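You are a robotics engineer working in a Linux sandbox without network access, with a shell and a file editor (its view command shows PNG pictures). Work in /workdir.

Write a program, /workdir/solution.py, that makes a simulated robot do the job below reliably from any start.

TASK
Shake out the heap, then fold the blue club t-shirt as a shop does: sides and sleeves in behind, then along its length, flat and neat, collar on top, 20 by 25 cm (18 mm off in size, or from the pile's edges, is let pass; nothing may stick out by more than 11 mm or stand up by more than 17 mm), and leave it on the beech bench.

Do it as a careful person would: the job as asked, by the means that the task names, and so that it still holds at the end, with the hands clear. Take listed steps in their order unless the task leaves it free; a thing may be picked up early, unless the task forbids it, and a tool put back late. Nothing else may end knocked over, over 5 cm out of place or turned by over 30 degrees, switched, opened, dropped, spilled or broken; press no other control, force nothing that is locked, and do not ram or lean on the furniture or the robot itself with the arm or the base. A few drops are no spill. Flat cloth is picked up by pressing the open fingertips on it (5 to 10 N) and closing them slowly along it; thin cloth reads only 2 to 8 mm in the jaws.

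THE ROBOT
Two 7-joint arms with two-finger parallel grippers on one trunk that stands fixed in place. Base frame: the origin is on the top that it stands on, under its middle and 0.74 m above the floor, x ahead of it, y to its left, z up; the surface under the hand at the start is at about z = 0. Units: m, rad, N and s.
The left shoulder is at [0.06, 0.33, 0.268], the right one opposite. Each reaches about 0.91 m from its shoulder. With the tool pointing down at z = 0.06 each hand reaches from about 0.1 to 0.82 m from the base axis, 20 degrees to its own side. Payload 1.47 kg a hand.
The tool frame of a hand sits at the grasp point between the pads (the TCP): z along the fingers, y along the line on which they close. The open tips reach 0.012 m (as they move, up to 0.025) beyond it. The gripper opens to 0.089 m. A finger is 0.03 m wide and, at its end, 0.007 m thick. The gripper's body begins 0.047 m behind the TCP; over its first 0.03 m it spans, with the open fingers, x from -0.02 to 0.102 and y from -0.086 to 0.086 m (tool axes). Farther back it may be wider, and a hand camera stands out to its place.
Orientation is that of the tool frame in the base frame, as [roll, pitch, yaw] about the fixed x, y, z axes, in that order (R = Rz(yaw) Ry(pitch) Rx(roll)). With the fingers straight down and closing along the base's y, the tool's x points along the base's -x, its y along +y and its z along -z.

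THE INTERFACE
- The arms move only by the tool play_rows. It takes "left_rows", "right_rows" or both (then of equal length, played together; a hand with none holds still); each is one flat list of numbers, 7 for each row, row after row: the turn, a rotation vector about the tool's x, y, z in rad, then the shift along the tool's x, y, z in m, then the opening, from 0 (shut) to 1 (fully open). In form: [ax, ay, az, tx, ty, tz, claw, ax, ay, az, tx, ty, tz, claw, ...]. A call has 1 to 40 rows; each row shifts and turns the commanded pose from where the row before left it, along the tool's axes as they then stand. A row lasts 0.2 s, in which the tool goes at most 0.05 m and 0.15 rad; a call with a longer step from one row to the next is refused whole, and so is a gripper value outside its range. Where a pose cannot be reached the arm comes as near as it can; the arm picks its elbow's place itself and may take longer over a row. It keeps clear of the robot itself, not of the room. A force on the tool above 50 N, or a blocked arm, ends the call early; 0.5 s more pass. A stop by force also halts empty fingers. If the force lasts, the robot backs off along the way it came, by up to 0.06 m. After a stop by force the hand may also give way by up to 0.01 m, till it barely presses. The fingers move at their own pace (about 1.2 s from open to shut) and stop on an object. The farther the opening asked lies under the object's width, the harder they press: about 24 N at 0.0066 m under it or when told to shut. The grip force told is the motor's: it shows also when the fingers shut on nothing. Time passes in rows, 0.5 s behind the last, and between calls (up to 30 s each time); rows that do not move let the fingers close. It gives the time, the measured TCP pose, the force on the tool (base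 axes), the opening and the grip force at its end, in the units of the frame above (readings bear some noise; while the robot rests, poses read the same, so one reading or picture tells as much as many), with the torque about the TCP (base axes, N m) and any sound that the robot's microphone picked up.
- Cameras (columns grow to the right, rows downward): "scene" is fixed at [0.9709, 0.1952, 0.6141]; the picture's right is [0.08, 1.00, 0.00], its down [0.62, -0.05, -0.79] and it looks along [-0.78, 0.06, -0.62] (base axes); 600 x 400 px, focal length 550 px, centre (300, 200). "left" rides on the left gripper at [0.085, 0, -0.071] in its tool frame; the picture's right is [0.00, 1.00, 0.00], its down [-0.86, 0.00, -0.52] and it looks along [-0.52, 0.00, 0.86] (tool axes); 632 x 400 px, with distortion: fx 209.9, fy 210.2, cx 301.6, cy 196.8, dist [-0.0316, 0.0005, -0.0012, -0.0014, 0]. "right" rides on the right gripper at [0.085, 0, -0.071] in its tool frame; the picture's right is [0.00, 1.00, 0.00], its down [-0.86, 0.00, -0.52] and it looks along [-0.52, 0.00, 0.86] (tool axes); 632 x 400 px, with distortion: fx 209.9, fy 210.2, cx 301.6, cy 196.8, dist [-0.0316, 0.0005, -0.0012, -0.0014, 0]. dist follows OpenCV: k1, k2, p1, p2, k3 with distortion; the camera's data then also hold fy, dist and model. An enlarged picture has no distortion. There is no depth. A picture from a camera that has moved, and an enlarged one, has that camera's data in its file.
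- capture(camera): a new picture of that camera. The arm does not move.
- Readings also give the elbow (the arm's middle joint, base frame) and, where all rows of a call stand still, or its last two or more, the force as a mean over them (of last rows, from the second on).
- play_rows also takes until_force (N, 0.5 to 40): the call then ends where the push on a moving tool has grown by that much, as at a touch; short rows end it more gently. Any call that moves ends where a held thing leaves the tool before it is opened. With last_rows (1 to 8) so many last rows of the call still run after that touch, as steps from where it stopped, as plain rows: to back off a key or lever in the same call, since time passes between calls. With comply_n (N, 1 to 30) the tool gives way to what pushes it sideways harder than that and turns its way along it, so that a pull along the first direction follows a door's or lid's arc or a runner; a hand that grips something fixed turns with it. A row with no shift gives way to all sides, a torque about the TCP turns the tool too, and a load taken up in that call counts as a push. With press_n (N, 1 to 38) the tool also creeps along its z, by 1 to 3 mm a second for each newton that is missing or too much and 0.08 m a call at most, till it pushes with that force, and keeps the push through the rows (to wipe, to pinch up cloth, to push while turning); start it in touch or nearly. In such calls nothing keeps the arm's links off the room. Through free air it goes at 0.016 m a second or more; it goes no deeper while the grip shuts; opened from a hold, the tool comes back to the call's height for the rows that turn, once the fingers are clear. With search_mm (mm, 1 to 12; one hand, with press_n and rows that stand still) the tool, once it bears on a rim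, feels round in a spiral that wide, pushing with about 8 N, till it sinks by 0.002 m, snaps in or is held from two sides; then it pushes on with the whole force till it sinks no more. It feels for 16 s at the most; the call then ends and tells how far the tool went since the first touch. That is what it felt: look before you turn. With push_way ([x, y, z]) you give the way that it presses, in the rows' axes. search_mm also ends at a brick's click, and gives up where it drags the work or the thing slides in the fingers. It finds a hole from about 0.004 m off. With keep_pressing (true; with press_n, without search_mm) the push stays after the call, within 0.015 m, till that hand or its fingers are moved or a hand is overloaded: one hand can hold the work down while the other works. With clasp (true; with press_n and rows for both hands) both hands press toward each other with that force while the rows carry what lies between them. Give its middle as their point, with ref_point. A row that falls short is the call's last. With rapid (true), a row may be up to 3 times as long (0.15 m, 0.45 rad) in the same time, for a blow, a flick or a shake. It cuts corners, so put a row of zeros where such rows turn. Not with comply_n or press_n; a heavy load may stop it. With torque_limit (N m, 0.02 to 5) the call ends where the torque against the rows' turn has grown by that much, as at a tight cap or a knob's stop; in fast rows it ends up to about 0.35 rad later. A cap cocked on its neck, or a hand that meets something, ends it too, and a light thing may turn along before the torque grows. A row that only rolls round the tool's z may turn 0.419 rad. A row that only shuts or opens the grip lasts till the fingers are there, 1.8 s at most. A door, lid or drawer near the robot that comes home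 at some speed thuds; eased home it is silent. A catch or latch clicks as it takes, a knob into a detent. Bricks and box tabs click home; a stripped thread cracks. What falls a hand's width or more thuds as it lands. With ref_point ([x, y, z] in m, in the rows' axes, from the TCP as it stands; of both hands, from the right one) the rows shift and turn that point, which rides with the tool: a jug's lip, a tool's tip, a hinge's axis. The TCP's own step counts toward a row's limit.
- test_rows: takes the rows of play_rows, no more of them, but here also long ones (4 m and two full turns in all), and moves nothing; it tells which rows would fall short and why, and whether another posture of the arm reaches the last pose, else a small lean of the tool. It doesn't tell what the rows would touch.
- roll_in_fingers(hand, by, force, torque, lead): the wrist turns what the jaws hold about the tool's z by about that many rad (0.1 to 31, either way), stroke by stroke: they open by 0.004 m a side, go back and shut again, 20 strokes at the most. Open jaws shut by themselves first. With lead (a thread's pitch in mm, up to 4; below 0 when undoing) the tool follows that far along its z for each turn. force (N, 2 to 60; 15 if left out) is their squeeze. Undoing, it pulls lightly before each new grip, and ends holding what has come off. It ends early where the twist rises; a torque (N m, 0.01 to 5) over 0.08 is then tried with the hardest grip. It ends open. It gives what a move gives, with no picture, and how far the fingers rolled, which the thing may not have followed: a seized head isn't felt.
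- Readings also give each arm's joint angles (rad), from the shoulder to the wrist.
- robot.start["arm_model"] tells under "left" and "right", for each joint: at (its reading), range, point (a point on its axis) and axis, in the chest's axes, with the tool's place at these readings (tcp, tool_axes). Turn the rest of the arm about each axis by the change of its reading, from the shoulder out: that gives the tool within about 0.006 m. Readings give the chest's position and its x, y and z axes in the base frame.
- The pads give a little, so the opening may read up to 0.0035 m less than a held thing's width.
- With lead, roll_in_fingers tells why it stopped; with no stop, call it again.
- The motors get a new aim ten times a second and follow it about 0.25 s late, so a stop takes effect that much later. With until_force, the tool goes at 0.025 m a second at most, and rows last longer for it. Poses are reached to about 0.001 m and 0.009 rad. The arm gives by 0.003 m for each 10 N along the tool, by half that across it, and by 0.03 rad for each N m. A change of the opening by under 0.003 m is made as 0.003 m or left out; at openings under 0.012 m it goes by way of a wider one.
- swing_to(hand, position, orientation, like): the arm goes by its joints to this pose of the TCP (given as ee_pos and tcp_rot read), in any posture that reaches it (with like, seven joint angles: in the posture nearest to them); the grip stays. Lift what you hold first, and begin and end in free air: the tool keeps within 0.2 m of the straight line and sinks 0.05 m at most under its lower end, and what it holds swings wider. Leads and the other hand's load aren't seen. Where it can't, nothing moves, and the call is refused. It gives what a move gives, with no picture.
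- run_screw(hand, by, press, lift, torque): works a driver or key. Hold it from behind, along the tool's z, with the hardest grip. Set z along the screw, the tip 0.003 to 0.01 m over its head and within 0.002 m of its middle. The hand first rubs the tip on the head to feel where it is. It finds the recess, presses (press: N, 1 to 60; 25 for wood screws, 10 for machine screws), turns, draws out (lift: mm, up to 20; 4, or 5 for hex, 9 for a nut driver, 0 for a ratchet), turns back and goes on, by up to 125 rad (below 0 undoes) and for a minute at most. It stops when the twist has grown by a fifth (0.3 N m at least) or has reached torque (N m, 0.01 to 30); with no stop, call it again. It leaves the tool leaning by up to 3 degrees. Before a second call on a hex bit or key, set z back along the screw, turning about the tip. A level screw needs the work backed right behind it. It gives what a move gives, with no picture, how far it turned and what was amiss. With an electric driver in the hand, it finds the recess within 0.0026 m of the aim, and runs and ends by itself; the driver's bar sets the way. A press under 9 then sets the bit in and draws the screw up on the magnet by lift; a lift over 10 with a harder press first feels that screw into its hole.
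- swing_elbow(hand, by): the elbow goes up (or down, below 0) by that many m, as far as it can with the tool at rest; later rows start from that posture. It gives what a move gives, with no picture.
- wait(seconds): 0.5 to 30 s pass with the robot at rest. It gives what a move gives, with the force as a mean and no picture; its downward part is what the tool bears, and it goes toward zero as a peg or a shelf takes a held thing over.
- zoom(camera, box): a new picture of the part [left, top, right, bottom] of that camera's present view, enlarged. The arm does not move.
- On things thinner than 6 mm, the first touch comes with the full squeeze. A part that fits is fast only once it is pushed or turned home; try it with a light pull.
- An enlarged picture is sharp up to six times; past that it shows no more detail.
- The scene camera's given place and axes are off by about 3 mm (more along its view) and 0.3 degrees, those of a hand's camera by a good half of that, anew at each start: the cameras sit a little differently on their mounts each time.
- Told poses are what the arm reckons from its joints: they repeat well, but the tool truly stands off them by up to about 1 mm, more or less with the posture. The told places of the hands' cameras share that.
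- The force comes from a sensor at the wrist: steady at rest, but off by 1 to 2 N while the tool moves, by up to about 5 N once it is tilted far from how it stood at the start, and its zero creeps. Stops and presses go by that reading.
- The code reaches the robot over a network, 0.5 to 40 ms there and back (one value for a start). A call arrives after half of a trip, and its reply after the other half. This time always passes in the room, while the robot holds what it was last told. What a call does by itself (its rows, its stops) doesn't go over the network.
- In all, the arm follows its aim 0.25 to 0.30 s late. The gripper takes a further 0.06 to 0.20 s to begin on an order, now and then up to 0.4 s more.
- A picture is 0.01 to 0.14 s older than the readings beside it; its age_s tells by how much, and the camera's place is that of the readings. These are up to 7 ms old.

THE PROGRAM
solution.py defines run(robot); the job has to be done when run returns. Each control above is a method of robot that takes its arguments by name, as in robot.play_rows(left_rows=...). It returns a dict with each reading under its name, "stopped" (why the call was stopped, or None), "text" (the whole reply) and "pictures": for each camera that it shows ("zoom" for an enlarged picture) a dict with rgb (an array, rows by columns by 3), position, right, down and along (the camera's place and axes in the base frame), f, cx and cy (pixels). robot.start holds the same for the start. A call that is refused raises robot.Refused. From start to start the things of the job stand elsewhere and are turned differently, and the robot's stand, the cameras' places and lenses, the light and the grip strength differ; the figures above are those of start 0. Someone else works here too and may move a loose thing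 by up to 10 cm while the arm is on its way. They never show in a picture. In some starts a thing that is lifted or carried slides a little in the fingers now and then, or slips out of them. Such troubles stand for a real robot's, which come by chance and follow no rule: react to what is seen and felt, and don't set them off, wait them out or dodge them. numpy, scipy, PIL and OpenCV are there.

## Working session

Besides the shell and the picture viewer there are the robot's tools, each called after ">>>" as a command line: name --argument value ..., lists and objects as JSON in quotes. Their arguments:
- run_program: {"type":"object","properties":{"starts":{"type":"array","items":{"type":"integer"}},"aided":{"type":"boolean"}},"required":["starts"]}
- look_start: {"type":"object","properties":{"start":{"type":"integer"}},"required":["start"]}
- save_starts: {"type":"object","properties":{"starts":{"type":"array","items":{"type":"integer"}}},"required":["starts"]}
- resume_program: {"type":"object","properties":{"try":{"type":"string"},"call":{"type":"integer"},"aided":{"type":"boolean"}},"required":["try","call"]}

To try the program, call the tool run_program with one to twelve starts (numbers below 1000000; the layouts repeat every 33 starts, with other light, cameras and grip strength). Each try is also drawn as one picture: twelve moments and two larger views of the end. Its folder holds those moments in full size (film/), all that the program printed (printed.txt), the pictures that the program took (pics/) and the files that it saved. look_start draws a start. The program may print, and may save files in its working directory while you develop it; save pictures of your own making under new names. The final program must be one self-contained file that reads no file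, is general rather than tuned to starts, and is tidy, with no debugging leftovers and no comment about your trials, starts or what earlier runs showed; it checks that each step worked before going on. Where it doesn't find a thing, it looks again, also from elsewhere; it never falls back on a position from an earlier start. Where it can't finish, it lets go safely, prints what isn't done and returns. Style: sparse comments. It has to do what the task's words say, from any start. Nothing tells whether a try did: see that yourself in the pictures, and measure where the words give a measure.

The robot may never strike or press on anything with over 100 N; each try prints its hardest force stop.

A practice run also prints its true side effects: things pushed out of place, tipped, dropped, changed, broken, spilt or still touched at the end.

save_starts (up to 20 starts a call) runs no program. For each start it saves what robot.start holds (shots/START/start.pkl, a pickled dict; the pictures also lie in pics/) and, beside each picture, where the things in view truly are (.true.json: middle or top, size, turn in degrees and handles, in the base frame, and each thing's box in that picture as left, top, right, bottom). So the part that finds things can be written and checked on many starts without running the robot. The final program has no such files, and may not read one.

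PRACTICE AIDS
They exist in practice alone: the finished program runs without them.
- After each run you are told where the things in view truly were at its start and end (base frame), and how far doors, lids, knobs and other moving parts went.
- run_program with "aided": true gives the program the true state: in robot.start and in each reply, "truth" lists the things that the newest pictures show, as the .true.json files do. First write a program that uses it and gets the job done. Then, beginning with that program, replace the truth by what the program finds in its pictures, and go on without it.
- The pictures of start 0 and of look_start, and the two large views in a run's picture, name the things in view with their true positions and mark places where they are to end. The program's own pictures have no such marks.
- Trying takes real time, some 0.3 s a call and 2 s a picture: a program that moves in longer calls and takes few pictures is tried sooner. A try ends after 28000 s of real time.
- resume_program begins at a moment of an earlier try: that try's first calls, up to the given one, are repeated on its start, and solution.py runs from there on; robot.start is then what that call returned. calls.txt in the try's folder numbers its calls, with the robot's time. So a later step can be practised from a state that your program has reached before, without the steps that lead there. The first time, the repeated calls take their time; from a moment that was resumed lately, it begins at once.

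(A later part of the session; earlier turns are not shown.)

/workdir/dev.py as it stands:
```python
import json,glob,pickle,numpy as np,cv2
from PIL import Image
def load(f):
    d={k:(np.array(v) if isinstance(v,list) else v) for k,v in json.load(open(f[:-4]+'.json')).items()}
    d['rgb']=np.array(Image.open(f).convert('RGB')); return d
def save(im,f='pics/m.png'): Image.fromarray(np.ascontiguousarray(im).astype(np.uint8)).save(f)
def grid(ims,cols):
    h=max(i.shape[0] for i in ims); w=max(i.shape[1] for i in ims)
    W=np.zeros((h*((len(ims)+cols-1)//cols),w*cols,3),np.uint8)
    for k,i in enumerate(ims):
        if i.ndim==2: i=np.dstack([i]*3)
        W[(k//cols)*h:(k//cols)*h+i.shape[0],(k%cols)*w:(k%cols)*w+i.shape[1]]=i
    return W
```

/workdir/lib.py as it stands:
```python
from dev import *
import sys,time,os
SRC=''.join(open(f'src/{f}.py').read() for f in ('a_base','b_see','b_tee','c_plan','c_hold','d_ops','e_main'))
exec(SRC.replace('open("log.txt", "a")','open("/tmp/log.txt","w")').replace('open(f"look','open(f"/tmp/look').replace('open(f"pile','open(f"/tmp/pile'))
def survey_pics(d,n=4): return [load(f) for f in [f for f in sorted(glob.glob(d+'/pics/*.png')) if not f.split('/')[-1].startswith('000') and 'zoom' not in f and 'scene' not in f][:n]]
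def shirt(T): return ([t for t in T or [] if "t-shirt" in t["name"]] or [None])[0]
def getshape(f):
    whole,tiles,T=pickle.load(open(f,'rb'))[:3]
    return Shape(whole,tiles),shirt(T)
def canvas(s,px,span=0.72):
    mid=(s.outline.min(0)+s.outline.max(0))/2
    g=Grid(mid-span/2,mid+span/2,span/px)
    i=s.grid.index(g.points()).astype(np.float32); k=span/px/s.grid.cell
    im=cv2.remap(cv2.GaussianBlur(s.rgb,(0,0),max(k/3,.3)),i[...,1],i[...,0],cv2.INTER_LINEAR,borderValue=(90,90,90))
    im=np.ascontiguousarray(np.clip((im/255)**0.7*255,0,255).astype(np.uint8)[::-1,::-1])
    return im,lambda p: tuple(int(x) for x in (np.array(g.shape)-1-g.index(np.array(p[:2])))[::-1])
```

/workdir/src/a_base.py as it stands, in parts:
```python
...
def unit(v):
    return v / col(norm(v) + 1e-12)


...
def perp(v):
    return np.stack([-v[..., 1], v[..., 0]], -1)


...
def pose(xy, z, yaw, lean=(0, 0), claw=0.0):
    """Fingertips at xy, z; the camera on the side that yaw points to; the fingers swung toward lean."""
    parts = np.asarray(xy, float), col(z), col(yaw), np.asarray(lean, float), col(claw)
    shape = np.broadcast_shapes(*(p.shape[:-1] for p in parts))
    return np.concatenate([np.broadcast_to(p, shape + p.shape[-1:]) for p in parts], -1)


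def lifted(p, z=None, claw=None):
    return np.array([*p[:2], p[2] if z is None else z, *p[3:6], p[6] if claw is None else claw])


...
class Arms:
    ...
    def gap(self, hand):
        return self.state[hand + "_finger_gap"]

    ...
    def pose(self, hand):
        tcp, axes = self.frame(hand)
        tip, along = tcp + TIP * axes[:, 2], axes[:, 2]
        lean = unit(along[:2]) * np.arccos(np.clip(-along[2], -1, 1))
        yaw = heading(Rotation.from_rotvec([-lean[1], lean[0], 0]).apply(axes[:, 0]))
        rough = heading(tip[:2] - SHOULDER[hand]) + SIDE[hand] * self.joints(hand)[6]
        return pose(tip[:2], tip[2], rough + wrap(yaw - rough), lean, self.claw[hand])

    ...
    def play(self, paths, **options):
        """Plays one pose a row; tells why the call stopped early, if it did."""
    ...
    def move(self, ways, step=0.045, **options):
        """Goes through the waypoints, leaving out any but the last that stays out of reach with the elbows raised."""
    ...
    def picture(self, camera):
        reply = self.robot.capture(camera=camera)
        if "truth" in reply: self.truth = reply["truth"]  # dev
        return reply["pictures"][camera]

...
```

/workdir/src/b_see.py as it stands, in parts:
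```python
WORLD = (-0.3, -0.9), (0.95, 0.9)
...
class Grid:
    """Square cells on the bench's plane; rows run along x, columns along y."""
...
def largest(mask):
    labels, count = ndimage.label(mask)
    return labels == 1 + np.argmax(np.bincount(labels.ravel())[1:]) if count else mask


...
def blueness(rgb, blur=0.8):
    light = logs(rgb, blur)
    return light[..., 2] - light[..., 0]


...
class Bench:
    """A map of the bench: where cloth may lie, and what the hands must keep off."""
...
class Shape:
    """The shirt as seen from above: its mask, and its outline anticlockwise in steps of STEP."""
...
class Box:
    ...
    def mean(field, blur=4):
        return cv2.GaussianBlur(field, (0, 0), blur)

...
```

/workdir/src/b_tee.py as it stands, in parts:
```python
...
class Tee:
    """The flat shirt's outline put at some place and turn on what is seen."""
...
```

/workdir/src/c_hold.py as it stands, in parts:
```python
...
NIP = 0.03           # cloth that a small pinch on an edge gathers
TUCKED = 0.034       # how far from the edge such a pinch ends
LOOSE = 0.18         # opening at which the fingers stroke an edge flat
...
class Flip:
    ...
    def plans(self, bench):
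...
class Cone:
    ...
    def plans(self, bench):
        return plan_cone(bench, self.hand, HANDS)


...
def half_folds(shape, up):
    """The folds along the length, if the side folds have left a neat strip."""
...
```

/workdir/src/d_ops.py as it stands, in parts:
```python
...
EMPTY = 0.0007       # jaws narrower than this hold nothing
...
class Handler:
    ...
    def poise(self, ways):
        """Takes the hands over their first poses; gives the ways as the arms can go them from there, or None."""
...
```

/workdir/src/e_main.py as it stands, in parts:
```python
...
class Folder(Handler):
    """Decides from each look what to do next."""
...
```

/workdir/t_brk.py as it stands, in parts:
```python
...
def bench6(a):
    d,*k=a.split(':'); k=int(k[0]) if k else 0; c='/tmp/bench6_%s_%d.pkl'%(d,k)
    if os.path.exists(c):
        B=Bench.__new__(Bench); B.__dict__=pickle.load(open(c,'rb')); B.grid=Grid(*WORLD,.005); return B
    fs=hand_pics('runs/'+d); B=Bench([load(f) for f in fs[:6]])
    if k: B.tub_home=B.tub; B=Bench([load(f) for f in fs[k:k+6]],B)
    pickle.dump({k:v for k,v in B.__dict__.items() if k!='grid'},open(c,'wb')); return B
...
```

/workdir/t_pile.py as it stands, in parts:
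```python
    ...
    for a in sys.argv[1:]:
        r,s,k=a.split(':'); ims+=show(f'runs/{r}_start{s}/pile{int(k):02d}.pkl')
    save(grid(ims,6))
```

View /workdir/pics/m.png

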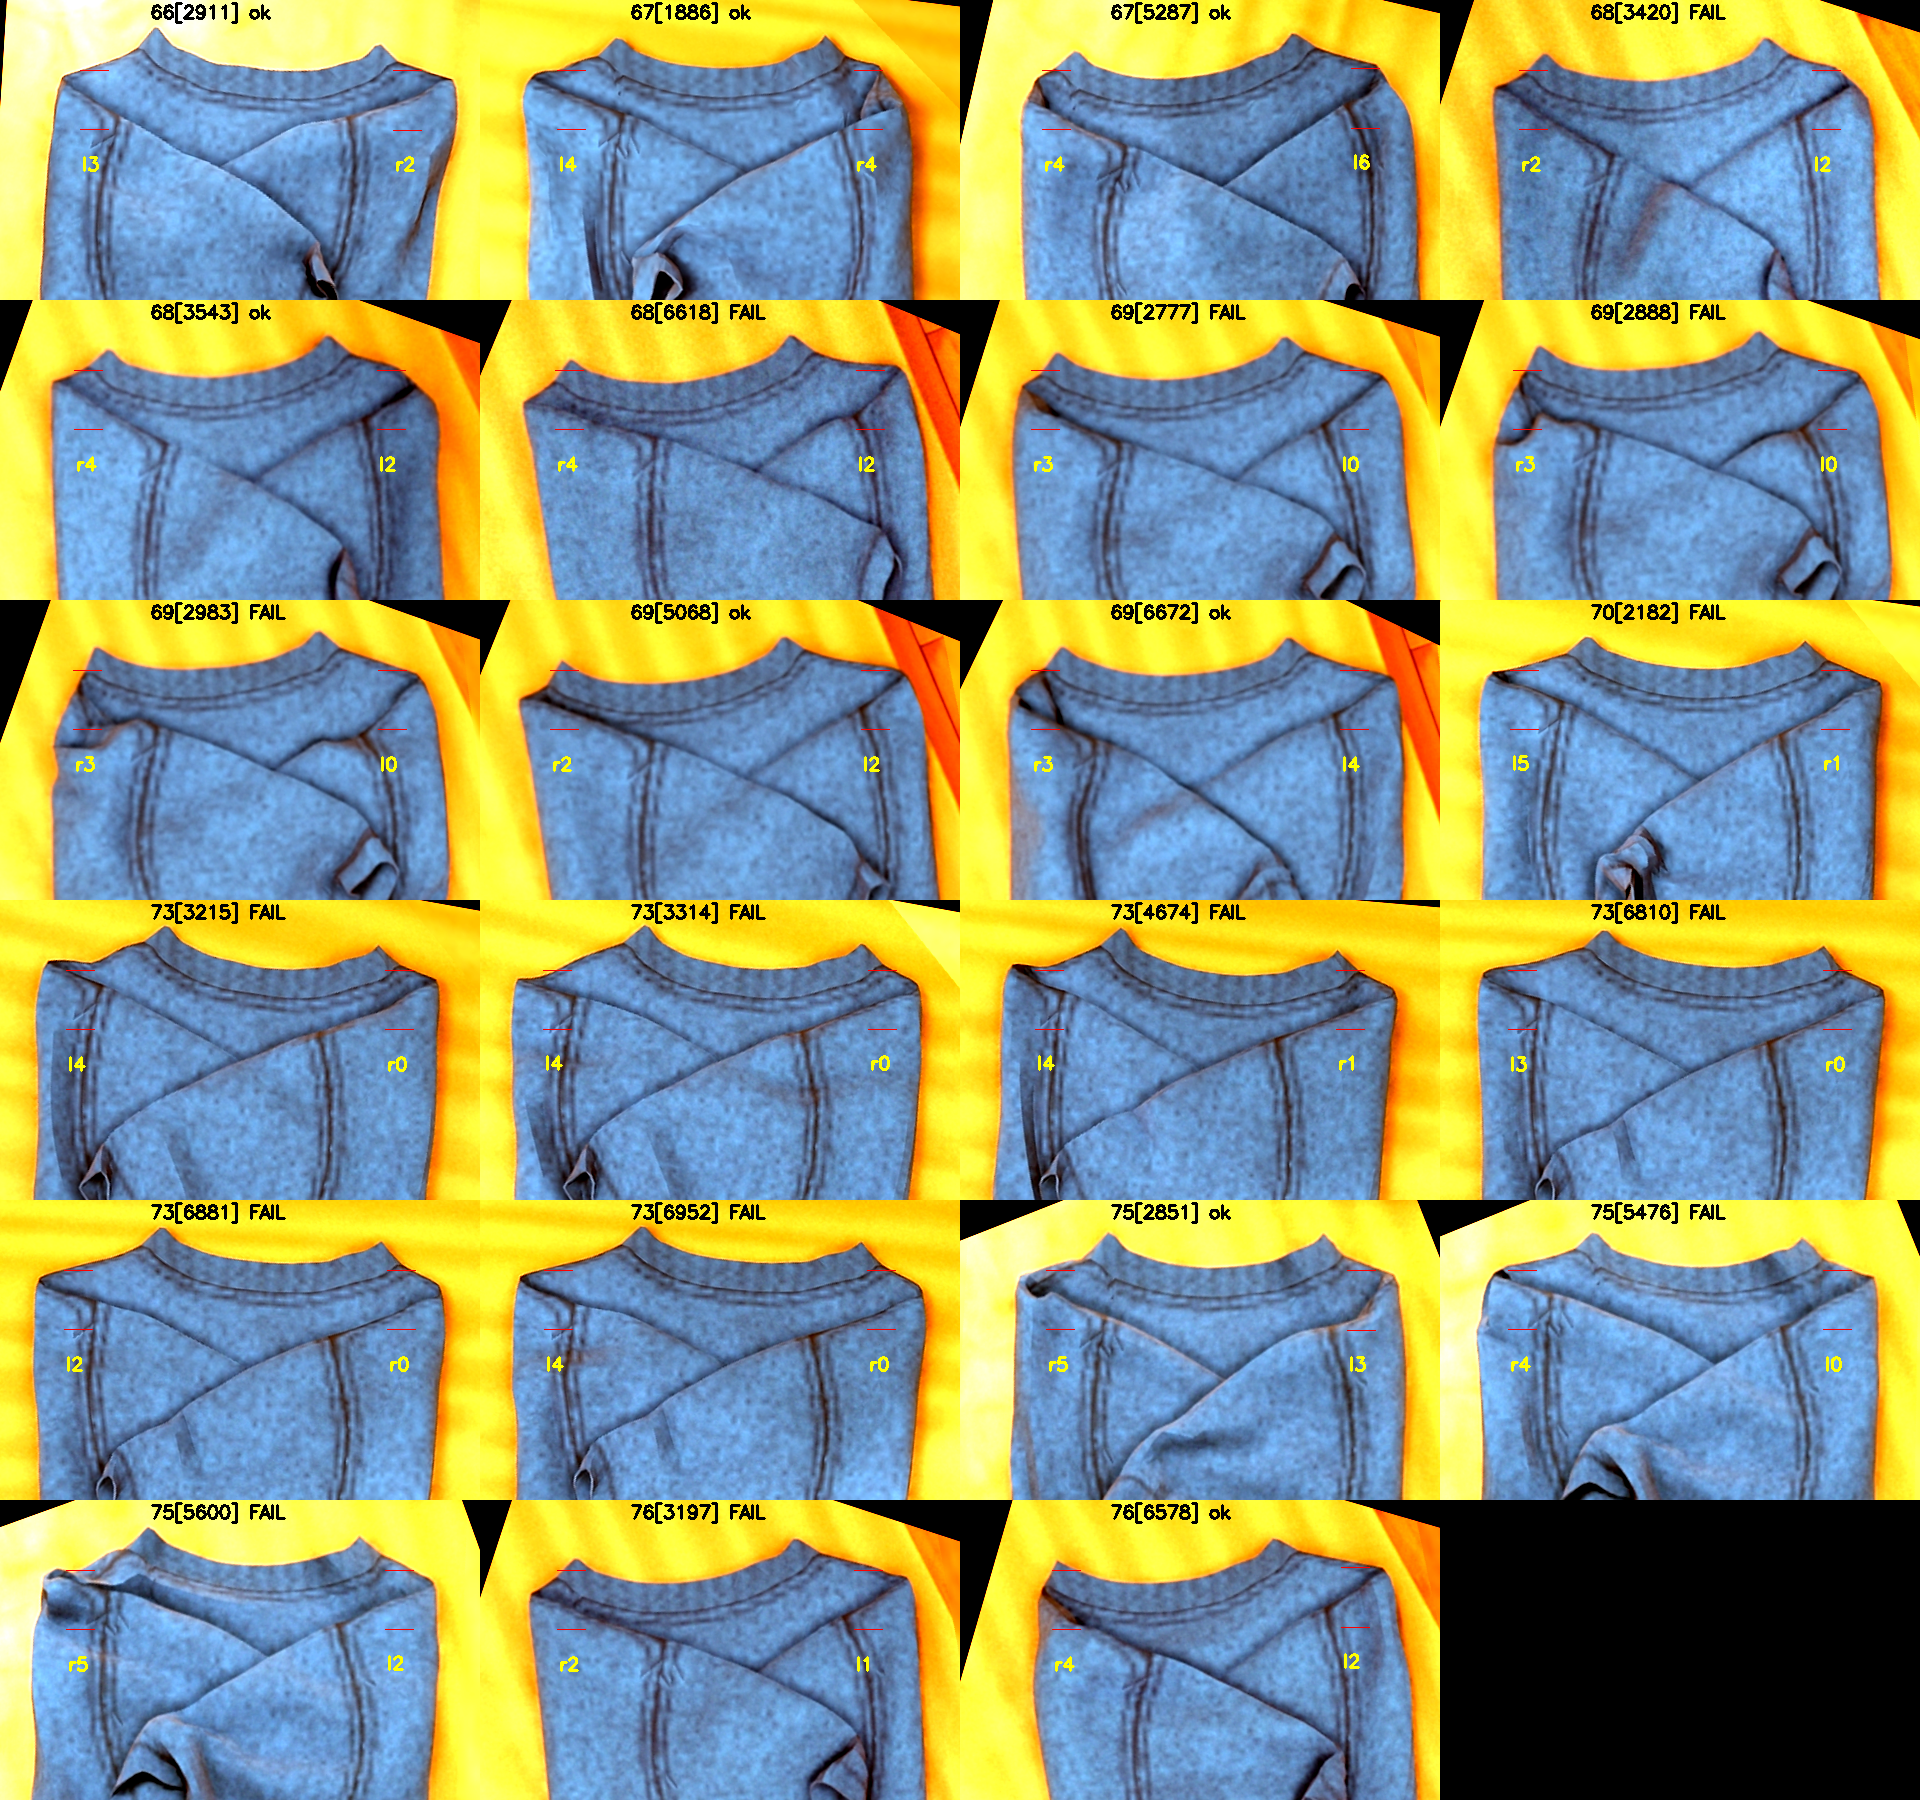

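```bash
cd /workdir && sed -n 1,70p src/e5.py; cat probe.sh; cat t_map2.py | head -12; grep -n "" runs/026_start73/calls.txt | sed -n 255,300p | cut -c1-110; awk -F'[][]' '$2>=3190 && $2<=3320' runs/026_start73/log.txt | cut -c1-260
```

```text
def truth_of(w):
    T = w.arms.truth
    T = T["things"] if isinstance(T, dict) else T
    return [t for t in T if "t-shirt" in t["name"]][0]


def assign(a, b):
    c1, c2 = pair_strain(a.xy, b.xy, 0.72), pair_strain(b.xy, a.xy, 0.72)
    return (c1, {"left": a, "right": b}) if c1 <= c2 else (c2, {"left": b, "right": a})


def single(w, ranked):
    for score, c in ranked[:4]:
        g = corner_grip(c[1], c[2], 0.02)
        for hand in sorted(HANDS, key=lambda h: arm_strain(h, g.xy, 0.68) + 0.1 * norm(g.xy - SHOULDER[h])):
            if arm_strain(hand, g.xy, 0.72) < 0.04 and w.trail(hand, g):
                return True
    return False


def curtain(w, grips, span=None, drop=None, side=0, tee=None):
    d = norm(grips["left"].xy - grips["right"].xy)
    span = span or min(d + 0.02, 0.52)
    drop = drop or float(np.interp(span, (0.3, 0.5), (0.42, 0.28)))
    a = span / 2
    if span > 0.42 and tee is None:
        outline = [(a + .02, 0), (-a - .02, 0), (0, 0), (a / 2, 0), (-a / 2, 0), (a * .7, drop * .5), (-a * .7, drop * .5), (.08, drop), (-.08, drop)]
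        sleeves = []
        pairs = [(1, [((a, 0), (0, drop))]), (1, [((-a, 0), (0, drop))])]
    else:
        outline = [(x, y) for x in (-0.15, 0, 0.15) for y in (0, drop / 2, drop - 0.02)]
        sleeves = [(x, y) for x in (-0.24, 0.24) for y in ([tee] if tee else [0.15, 0.3])]
        pairs = [(0.3, [((x, 0), (x, drop - 0.08))]) for x in (a, -a)] + [(0.3, [((a, drop - .03), (-a, drop - .03))])]
    return w.spread(grips, span, drop, outline, sleeves, pairs, side)


def run(robot):
    w = Worker(robot)
    seed = int(abs(robot.start["pictures"]["scene"]["position"][0]) * 1e4)
    w.closing = [(1,), (0.2, 0.4, 0.6, 0.8, 1, 1.15, 1.3)][seed % 2]
    mode, top = (seed // 2) % 2, (seed // 4) % 2
    note("variant closing", seed % 2, "edge", mode, "top", top)
    w.survey()
    stage, ops = "heap", 0
    for it in range(9):
        try:
            s = w.look()
            t = truth_of(w)
            note("TRUTH", t["lies_open"], t["own_corners"], t["neck"], stage)
            if ops >= 6 or w.arms.state["clock"] > 165:
                break
            C = np.array(t["own_corners"])[:, :2]
            cs = s.corners()
            easy = lambda p: min(arm_strain(h, p, 0.68) for h in HANDS) + over(0.05, w.bench.air(p))
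            done = False
            if stage == "heap":
                done = single(w, sorted([(-norm(c[1] - s.middle) - 0.03 * c[3] + 2 * easy(c[1]), c) for c in cs], key=lambda x: x[0]))
                stage = "cone" if done else stage
            elif stage in ("cone", "cone2"):
                a, b = max(((a, b) for a in cs for b in cs), key=lambda p: norm(p[0][1] - p[1][1]))
                here = w.last_release
                if norm(a[1] - here) > norm(b[1] - here):
                    a, b = b, a
                note("cone length", norm(a[1] - b[1]))
                if norm(a[1] - b[1]) > 0.47 or stage == "cone2":
                    cost, grips = assign(corner_grip(a[1], a[2]), corner_grip(b[1], b[2]))
                    done = cost < 0.04 and curtain(w, grips)
                    stage = "curtain" if done else stage
                if not done:
#!/bin/sh
# stdin = extra code that redefines run()
cd /workdir && ./build.sh && cat >> solution.py
from lib import *
from t_map import true_bench
def hand_pics(d): return [f for f in sorted(glob.glob(d+'/pics/*.png')) if not f.split('/')[-1].startswith('000') and 'zoom' not in f and 'scene' not in f]
if __name__=='__main__':
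    ims=[]
    for a in sys.argv[1:]:
        d,*k=a.split(':'); k=int(k[0]) if k else 0; fs=hand_pics('runs/'+d)
        B=Bench([load(f) for f in fs[:6]])
        if k: B=Bench([load(f) for f in fs[k:k+6]],B)
        v=np.dstack([B.solid*150+(B.wall_field<0)*100,B.free*200,B.shirt*255+(B.top&~B.shirt)*60]).astype(np.uint8)
        cv2.polylines(v,[np.rint(B.grid.index(true_bench(int(d.split('start')[1])))[:,::-1]).astype(np.int32)],True,(255,255,255),1)
        if B.tub:
255:255 439.4 s test_rows
256:256 441.8 s play_rows
257:257 443.8 s play_rows
258:258 446.5 s play_rows
259:259 449.4 s swing_to
260:260 452.2 s swing_to
261:261 453.8 s play_rows
262:262 453.8 s capture
263:263 453.8 s zoom
264:264 453.9 s zoom
265:265 453.9 s zoom
266:266 453.9 s zoom
267:267 454.2 s capture
268:268 454.7 s capture
269:269 454.7 s zoom
270:270 460.2 s swing_to
271:271 462.8 s swing_to
272:272 464.3 s play_rows
273:273 464.3 s test_rows
274:274 465.7 s play_rows
275:275 468.4 s play_rows
276:276 471.4 s play_rows
277:277 473.2 s play_rows
278:278 475.8 s play_rows
279:279 475.8 s capture
280:280 481.0 s play_rows
281:281 483.5 s play_rows
282:282 485.6 s swing_to
283:283 488.7 s swing_to
284:284 490.2 s play_rows
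285:285 490.3 s capture
286:286 490.3 s zoom
287:287 490.3 s zoom
288:288 490.4 s zoom
289:289 490.4 s zoom
290:290 490.4 s zoom
291:291 490.4 s zoom
292:292 491.1 s capture
293:293 496.8 s swing_to
294:294 499.4 s swing_to
295:295 501.0 s play_rows
296:296 501.0 s test_rows
297:297 502.5 s play_rows
298:298 508.9 s play_rows
299:299 511.9 s play_rows
300:300 513.6 s play_rows
[3201]    play 401.8 7 {} l [0.196, -0.0, 0.16] 0.016 [-0.2, 0.5, 0.1] [1.1, -0.3, 0.1, 2.5, 0.0, 1.0, 1.2] 0.04 r [0.534, 0.131, 0.16] 0.016 [-0.3, -0.4, 1.3] [0.7, 0.7, 0.1, 1.1, -0.1, 1.3, 0.7] 0.23 
[3201] DID second 401.8
[3203]    swing 403.8 r [0.408, -0.42, 0.33, -0.248, 0.005, 0.004, 0.18] [-0.3, -0.4, 0.0, 2.1, 0.0, 1.5, -0.0] 
[3206]    swing 406.0 l [0.392, 0.047, 0.51, -0.708, 0.195, -0.165, 0.18] [0.7, -0.2, -0.0, 1.4, -0.0, 1.7, 0.0] 
[3208]    play 407.7 1 {} r [0.409, -0.419, 0.33] 0.089 [-0.1, -0.2, 0.7] [-0.3, -0.4, 0.0, 2.1, 0.0, 1.5, -0.0] -0.0 l [0.392, 0.047, 0.51] 0.089 [-0.3, 0.3, 0.1] [0.8, -0.2, -0.0, 1.4, -0.0, 1.7, 0.0] 0.06 
[3212] LOOK 10 407.7 left area 0.094 [{}, {'top_z': 0.022, 'own_corners': [[0.184, -0.024, 0.013], [0.18, 0.05, 0.016], [0.572, -0.007, 0.012], [0.54, 0.098, 0.019]], 'lies_open': 0.52, 'neck': [0.648, 0.031, 0.002]}, {'top_z': 0.09, 'own_corners': [[0.316, -0
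[3213]   tub check 0.15426512 0.15426512 [-0.002, -0.002]
[3215]   expected 0.465 0.0 False
[3215] STRIP [0.197, 0.477] [0.008, 0.005, 0.002, 0.01] 0.996 [[-0.103, 0.099], [-0.097, 0.1], [-0.097, 0.099], [-0.099, 0.096], [-0.106, 0.097]]
[3215]   try half 0.016 0 [0.615, 0.12, 0.008, 1.658, 0.0, 0.0, 0.337] [0.26, 0.089, 0.023, 1.658, 0.0, 0.0, 0.0] [0.643, -0.037, 0.008, -1.484, 0.0, 0.0, 0.337] [0.287, -0.068, 0.023, -1.484, 0.0, 0.0, 0.0]
[3221]    swing 411.4 l [0.615, 0.22, 0.16, 1.658, -0.005, -0.003, 1.0] [0.2, 0.4, -0.0, 1.7, 0.0, 1.1, 1.8] 
[3223]    swing 414.3 r [0.572, -0.108, 0.16, -1.487, -0.001, -0.003, 1.0] [0.4, 0.3, 0.0, 1.7, -0.0, 1.1, 1.9] 
[3225]    play 415.8 1 {} l [0.615, 0.22, 0.16] 0.03 [-0.4, 0.4, 0.0] [0.2, 0.4, -0.0, 1.7, 0.0, 1.1, 1.8] 0.21 r [0.572, -0.108, 0.16] 0.03 [0.1, -0.5, 0.7] [0.4, 0.3, 0.0, 1.7, -0.0, 1.1, 1.9] 0.19 
[3239]    play 418.2 5 {} l [0.616, 0.12, 0.008] 0.03 [-0.5, 0.2, 0.0] [0.4, 0.7, 0.0, 1.7, -0.0, 0.8, 2.0] 0.27 r [0.643, -0.037, 0.01] 0.03 [0.0, -0.4, 0.7] [0.4, 0.8, 0.0, 1.4, -0.0, 0.9, 2.0] 0.29 
[3272]    play 420.4 7 {'press_n': 7} l [0.604, 0.119, 0.004] 0.004 [0.7, 0.4, 6.0] [0.4, 0.6, 0.0, 1.8, -0.0, 0.7, 2.0] 0.26 r [0.629, -0.038, 0.002] 0.0 [-1.1, -1.1, 6.0] [0.5, 0.8, 0.0, 1.4, -0.0, 0.9, 2.0] 0.28 
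[3272] TROUBLE the fingers are empty 
[3293]    play 423.2 7 {} l [0.602, 0.217, 0.155] 0.044 [-0.2, 0.3, 0.0] [0.2, 0.3, -0.0, 1.8, 0.0, 1.1, 1.9] 0.2 r [0.557, -0.109, 0.155] 0.045 [-0.1, -0.1, 0.8] [0.4, 0.3, 0.0, 1.8, -0.0, 1.0, 1.9] 0.18 
[3299]    swing 426.1 r [0.409, -0.419, 0.33, -0.251, 0.003, 0.003, 0.5] [-0.2, -0.4, -0.0, 2.1, 0.0, 1.5, 0.0] 
[3303]    swing 428.9 l [0.395, 0.041, 0.51, -0.714, 0.194, -0.167, 0.5] [0.7, -0.2, 0.0, 1.4, 0.0, 1.7, -0.0] 
[3306]    play 430.5 1 {} r [0.409, -0.419, 0.33] 0.089 [0.0, -0.2, 0.8] [-0.2, -0.4, -0.0, 2.1, 0.0, 1.5, 0.0] -0.0 l [0.395, 0.041, 0.51] 0.089 [-0.3, 0.6, 0.3] [0.7, -0.2, 0.0, 1.4, 0.0, 1.7, -0.0] 0.06 
[3311] LOOK 11 430.5 left area 0.093 [{}, {'top_z': 0.022, 'own_corners': [[0.184, -0.025, 0.013], [0.18, 0.05, 0.016], [0.57, -0.007, 0.011], [0.537, 0.096, 0.019]], 'lies_open': 0.52, 'neck': [0.644, 0.033, 0.002]}, {'top_z': 0.09, 'own_corners': [[0.316, -0
[3312]   tub check 0.15539695 0.15539695 [-0.002, -0.002]
[3314]   expected 0.444 0.0 False
[3314] STRIP [0.198, 0.472] [0.011, 0.005, 0.002, 0.012] 0.999 [[-0.104, 0.098], [-0.097, 0.101], [-0.097, 0.1], [-0.1, 0.097], [-0.11, 0.096]]
[3314]   try half 0.029 0 [0.611, 0.122, 0.008, 1.657, 0.0, 0.0, 0.337] [0.259, 0.091, 0.023, 1.657, 0.0, 0.0, 0.0] [0.64, -0.038, 0.008, -1.484, 0.0, 0.0, 0.337] [0.288, -0.068, 0.023, -1.484, 0.0, 0.0, 0.0]
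[3319]    swing 434.2 l [0.611, 0.222, 0.16, 1.658, -0.003, -0.002, 1.0] [0.2, 0.3, -0.0, 1.7, 0.0, 1.1, 1.8] 
```

```bash
cd /workdir; grep -n "407.7\|406.0\|408" runs/026_start73/calls.txt; ls runs | tail -40 | tr '\n' ' '
```

```text
224:224 406.0 s swing_to
225:225 407.7 s play_rows
226:226 407.7 s capture
231:231 408.1 s capture
232:232 408.5 s capture
233:233 408.5 s zoom
408:408 681.9 s play_rows
020_start1 021_start1 022_start1 023_start1 024_start0 024_start10 024_start13 024_start19 024_start2 024_start26 024_start3 024_start32 024_start4 024_start6 024_start7 024_start9 025_start33 025_start34 025_start35 025_start37 025_start40 025_start42 025_start43 025_start44 025_start46 025_start52 025_start54 025_start65 026_start66 026_start67 026_start68 026_start69 026_start70 026_start73 026_start75 026_start76 026_start77 026_start78 026_start85 026_start87 
```

```bash
cd /workdir
cat > x_base.py <<'EOF'


import glob, json, sys
from PIL import Image
sys.path.insert(0, "/workdir")
def setup(robot, d, look, k=0):
    f = Folder(robot)
    B = Bench.__new__(Bench); B.__dict__ = pickle.load(open("/tmp/bench6_%s_%d.pkl" % (d, k), "rb")); B.grid = Grid(*WORLD, .005); f.bench = B
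    whole, tiles, T = pickle.load(open("/workdir/runs/%s/look%02d.pkl" % (d, look), "rb"))
    t = [t for t in T if "neck" in t][0]
    shape = Shape(whole, tiles); up = unit(np.array(t["neck"][:2]) - shape.middle)
    f.tee = Tee(shape.middle - .24 * up, up, -perp(up)); f.spot = shape.middle
    return f, shape, up
def truth(f, tag):
    f.arms.picture("scene"); t = [t for t in f.arms.truth if "neck" in t][0]
    print(tag, t["top_z"], t["own_corners"], t["neck"], flush=True)
EOF
cat > /tmp/t.py <<'EOF'
import sys; sys.path.insert(0,'/workdir')
from t_brk import *
for a in ('026_start73:8',): 
    B=bench6(a); print(B.tub,B.tub_home)
EOF
python /tmp/t.py; grep -m3 TUB runs/026_start73/log.txt
cat x_base.py - <<'EOF' | ./probe.sh
def run(robot):
    f, shape, up = setup(robot, "026_start73", 10, 8); arms = f.arms
    fold = half_folds(shape, up)[0]; plan = fold.plans(f.bench)[0]; ways = f.poise(plan.ways)
    h = "right"; p0 = ways[h][0]; t = fold.toward; edge = plan.grips[h].xy - (TUCKED - NIP / 2) * t
    for name, opening, inset, drift, lean, press, rows in (
            ("slow", .03, .004, 1, 0, 7, 9), ("press10", .03, .004, 1, 0, 10, 3), ("sym", .03, .004, 0, 0, 7, 3),
            ("lean", .03, .004, 1, .1, 7, 3), ("inset", .03, .012, 1, 0, 7, 3), ("wide", .042, .004, 1, 0, 7, 4)):
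        p = pose(edge + (inset + opening / 2) * t, .008, p0[3], lean * t, opening / .089)
        arms.move({h: [lifted(p, .04), p]})
        q = arms.pose(h)
        arms.play({h: [q] * 4 + [pose(q[:2] + s * drift * opening / 2 * t, q[2], q[3], q[4:6], (1 - s) * q[6]) for s in np.linspace(0, 1, rows + 1)[1:]]}, press_n=press)
        g = arms.gap(h); q = arms.pose(h); g2 = None
        arms.picture(h)
        if g > EMPTY:
            try:
                arms.move({h: [lifted(q, .04)]}, .02); g2 = arms.gap(h); arms.picture(h)
            except Trouble: g2 = -1
            arms.move({h: [lifted(q, .012)]})
            arms.move({h: [lifted(q, .012, LOOSE)]})
            arms.move({h: [pose(q[:2] - .045 * t, .008, q[3], q[4:6], LOOSE)]}, .015)
        arms.move({h: [lifted(arms.pose(h), .05)]})
        print(name, "z %.4f gap %.4f" % (q[2], g), g2, flush=True)
EOF
```

```text
[array([0.62 , 0.368]), np.float64(0.10471975511965978)] [array([0.456, 0.256]), np.float64(0.10471975511965978)]
[38] TUB 0.543448 [0.456, 0.256] 6.0
[189] TUB 0.29977065 [0.62, 0.368] 6.0
[7431] TUB 0.29103917 [0.62, 0.368] 6.0
```

>>> resume_program --try "026_start73" --call 225 --aided true

```text
start 73: the program ran to its end; ended at 471 s after 43 calls; force stops 0; side effects: none; picture: runs/027_start73/film.png
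truly, at the start (base frame, m): beech bench top [0.352, -0.135, 0.0], turned 90.0 degrees; blue club t-shirt middle [0.098, -0.151, 0.03], its own corners (two of the hem, then the upper outer ends) [[0.035, -0.199, 0.002], [0.114, -0.176, 0.005], [0.159, -0.212, 0.001], [-0.006, -0.14, 0.001]], the middle of its top edge [0.177, -0.088, 0.009], 18% lying open; landing pad middle [0.308, -0.563, 0.024], its own corners [[0.316, -0.569, 0.001], [0.233, -0.475, 0.01], [0.296, -0.512, 0.09], [0.411, -0.677, 0.001]], 19% lying open; shirt tub middle [0.454, 0.258, 0.043], turned -174.0 degrees
truly, at the end (base frame, m): beech bench top [0.352, -0.135, 0.0], turned 90.0 degrees; blue club t-shirt middle [0.471, 0.022, 0.007], its own corners (two of the hem, then the upper outer ends) [[0.227, -0.044, 0.018], [0.218, 0.033, 0.015], [0.611, 0.0, 0.007], [0.574, 0.105, 0.018]], the middle of its top edge [0.683, 0.043, 0.003], 51% lying open; shirt tub middle [0.619, 0.37, 0.043], turned -174.0 degrees
slow z 0.0026 gap 0.0000 None
press10 z 0.0021 gap 0.0000 None
sym z 0.0021 gap 0.0000 None
lean z 0.0025 gap 0.0030 0.003
inset z 0.0029 gap 0.0037 0.0037
wide z 0.0028 gap 0.0022 0.0022
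```

```bash
cd /workdir && cat > t_arc.py <<'EOF'
from lib import *
import re
# pictures taken during each completed half fold
def during(d):
    L=open(d+'/log.txt').read().split('\n'); calls=[l.split() for l in open(d+'/calls.txt')]
    caps=[float(c[1]) for c in calls if c[3] in('capture','zoom')]
    fs=[f for f in sorted(glob.glob(d+'/pics/*.png'),key=lambda f:int(f.split('/')[-1].split('_')[0])) if not f.split('/')[-1].startswith('000')]
    assert len(fs)==len(caps),(len(fs),len(caps))
    for l in L:
        if 'DID half' in l:
            t=float(l.split()[-1]); yield [f for f,c in zip(fs,caps) if c<t-1][-8:]
ims=[]
for a in sys.argv[1:]:
    r,s,k=a.split(':'); fs=list(during(f'runs/{r}_start{s}'))[int(k)-1]
    for f in fs[2:]:
        p=load(f); im=p['rgb']
        if 'scene' in f:
            b=blueness(im)>.15; b=largest(b); y,x=np.nonzero(b); cx,cy=int(np.clip(x.mean(),150,450)),int(np.clip(y.mean(),110,290)); im=im[cy-110:cy+110,cx-150:cx+150]
        else: im=im[130:400,118:486]
        im=np.ascontiguousarray(np.clip((cv2.resize(im,(330,242),interpolation=cv2.INTER_CUBIC)/255)**.7*255,0,255).astype(np.uint8)); cv2.putText(im,a+' '+f.split('_')[-1][:-4],(2,12),0,.45,(255,255,0),1); ims.append(im)
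save(grid(ims,6))
EOF
python t_arc.py 026:78:1 026:78:3 026:87:2 026:67:1 026:77:1 026:69:1
```

```text
(no output)
```

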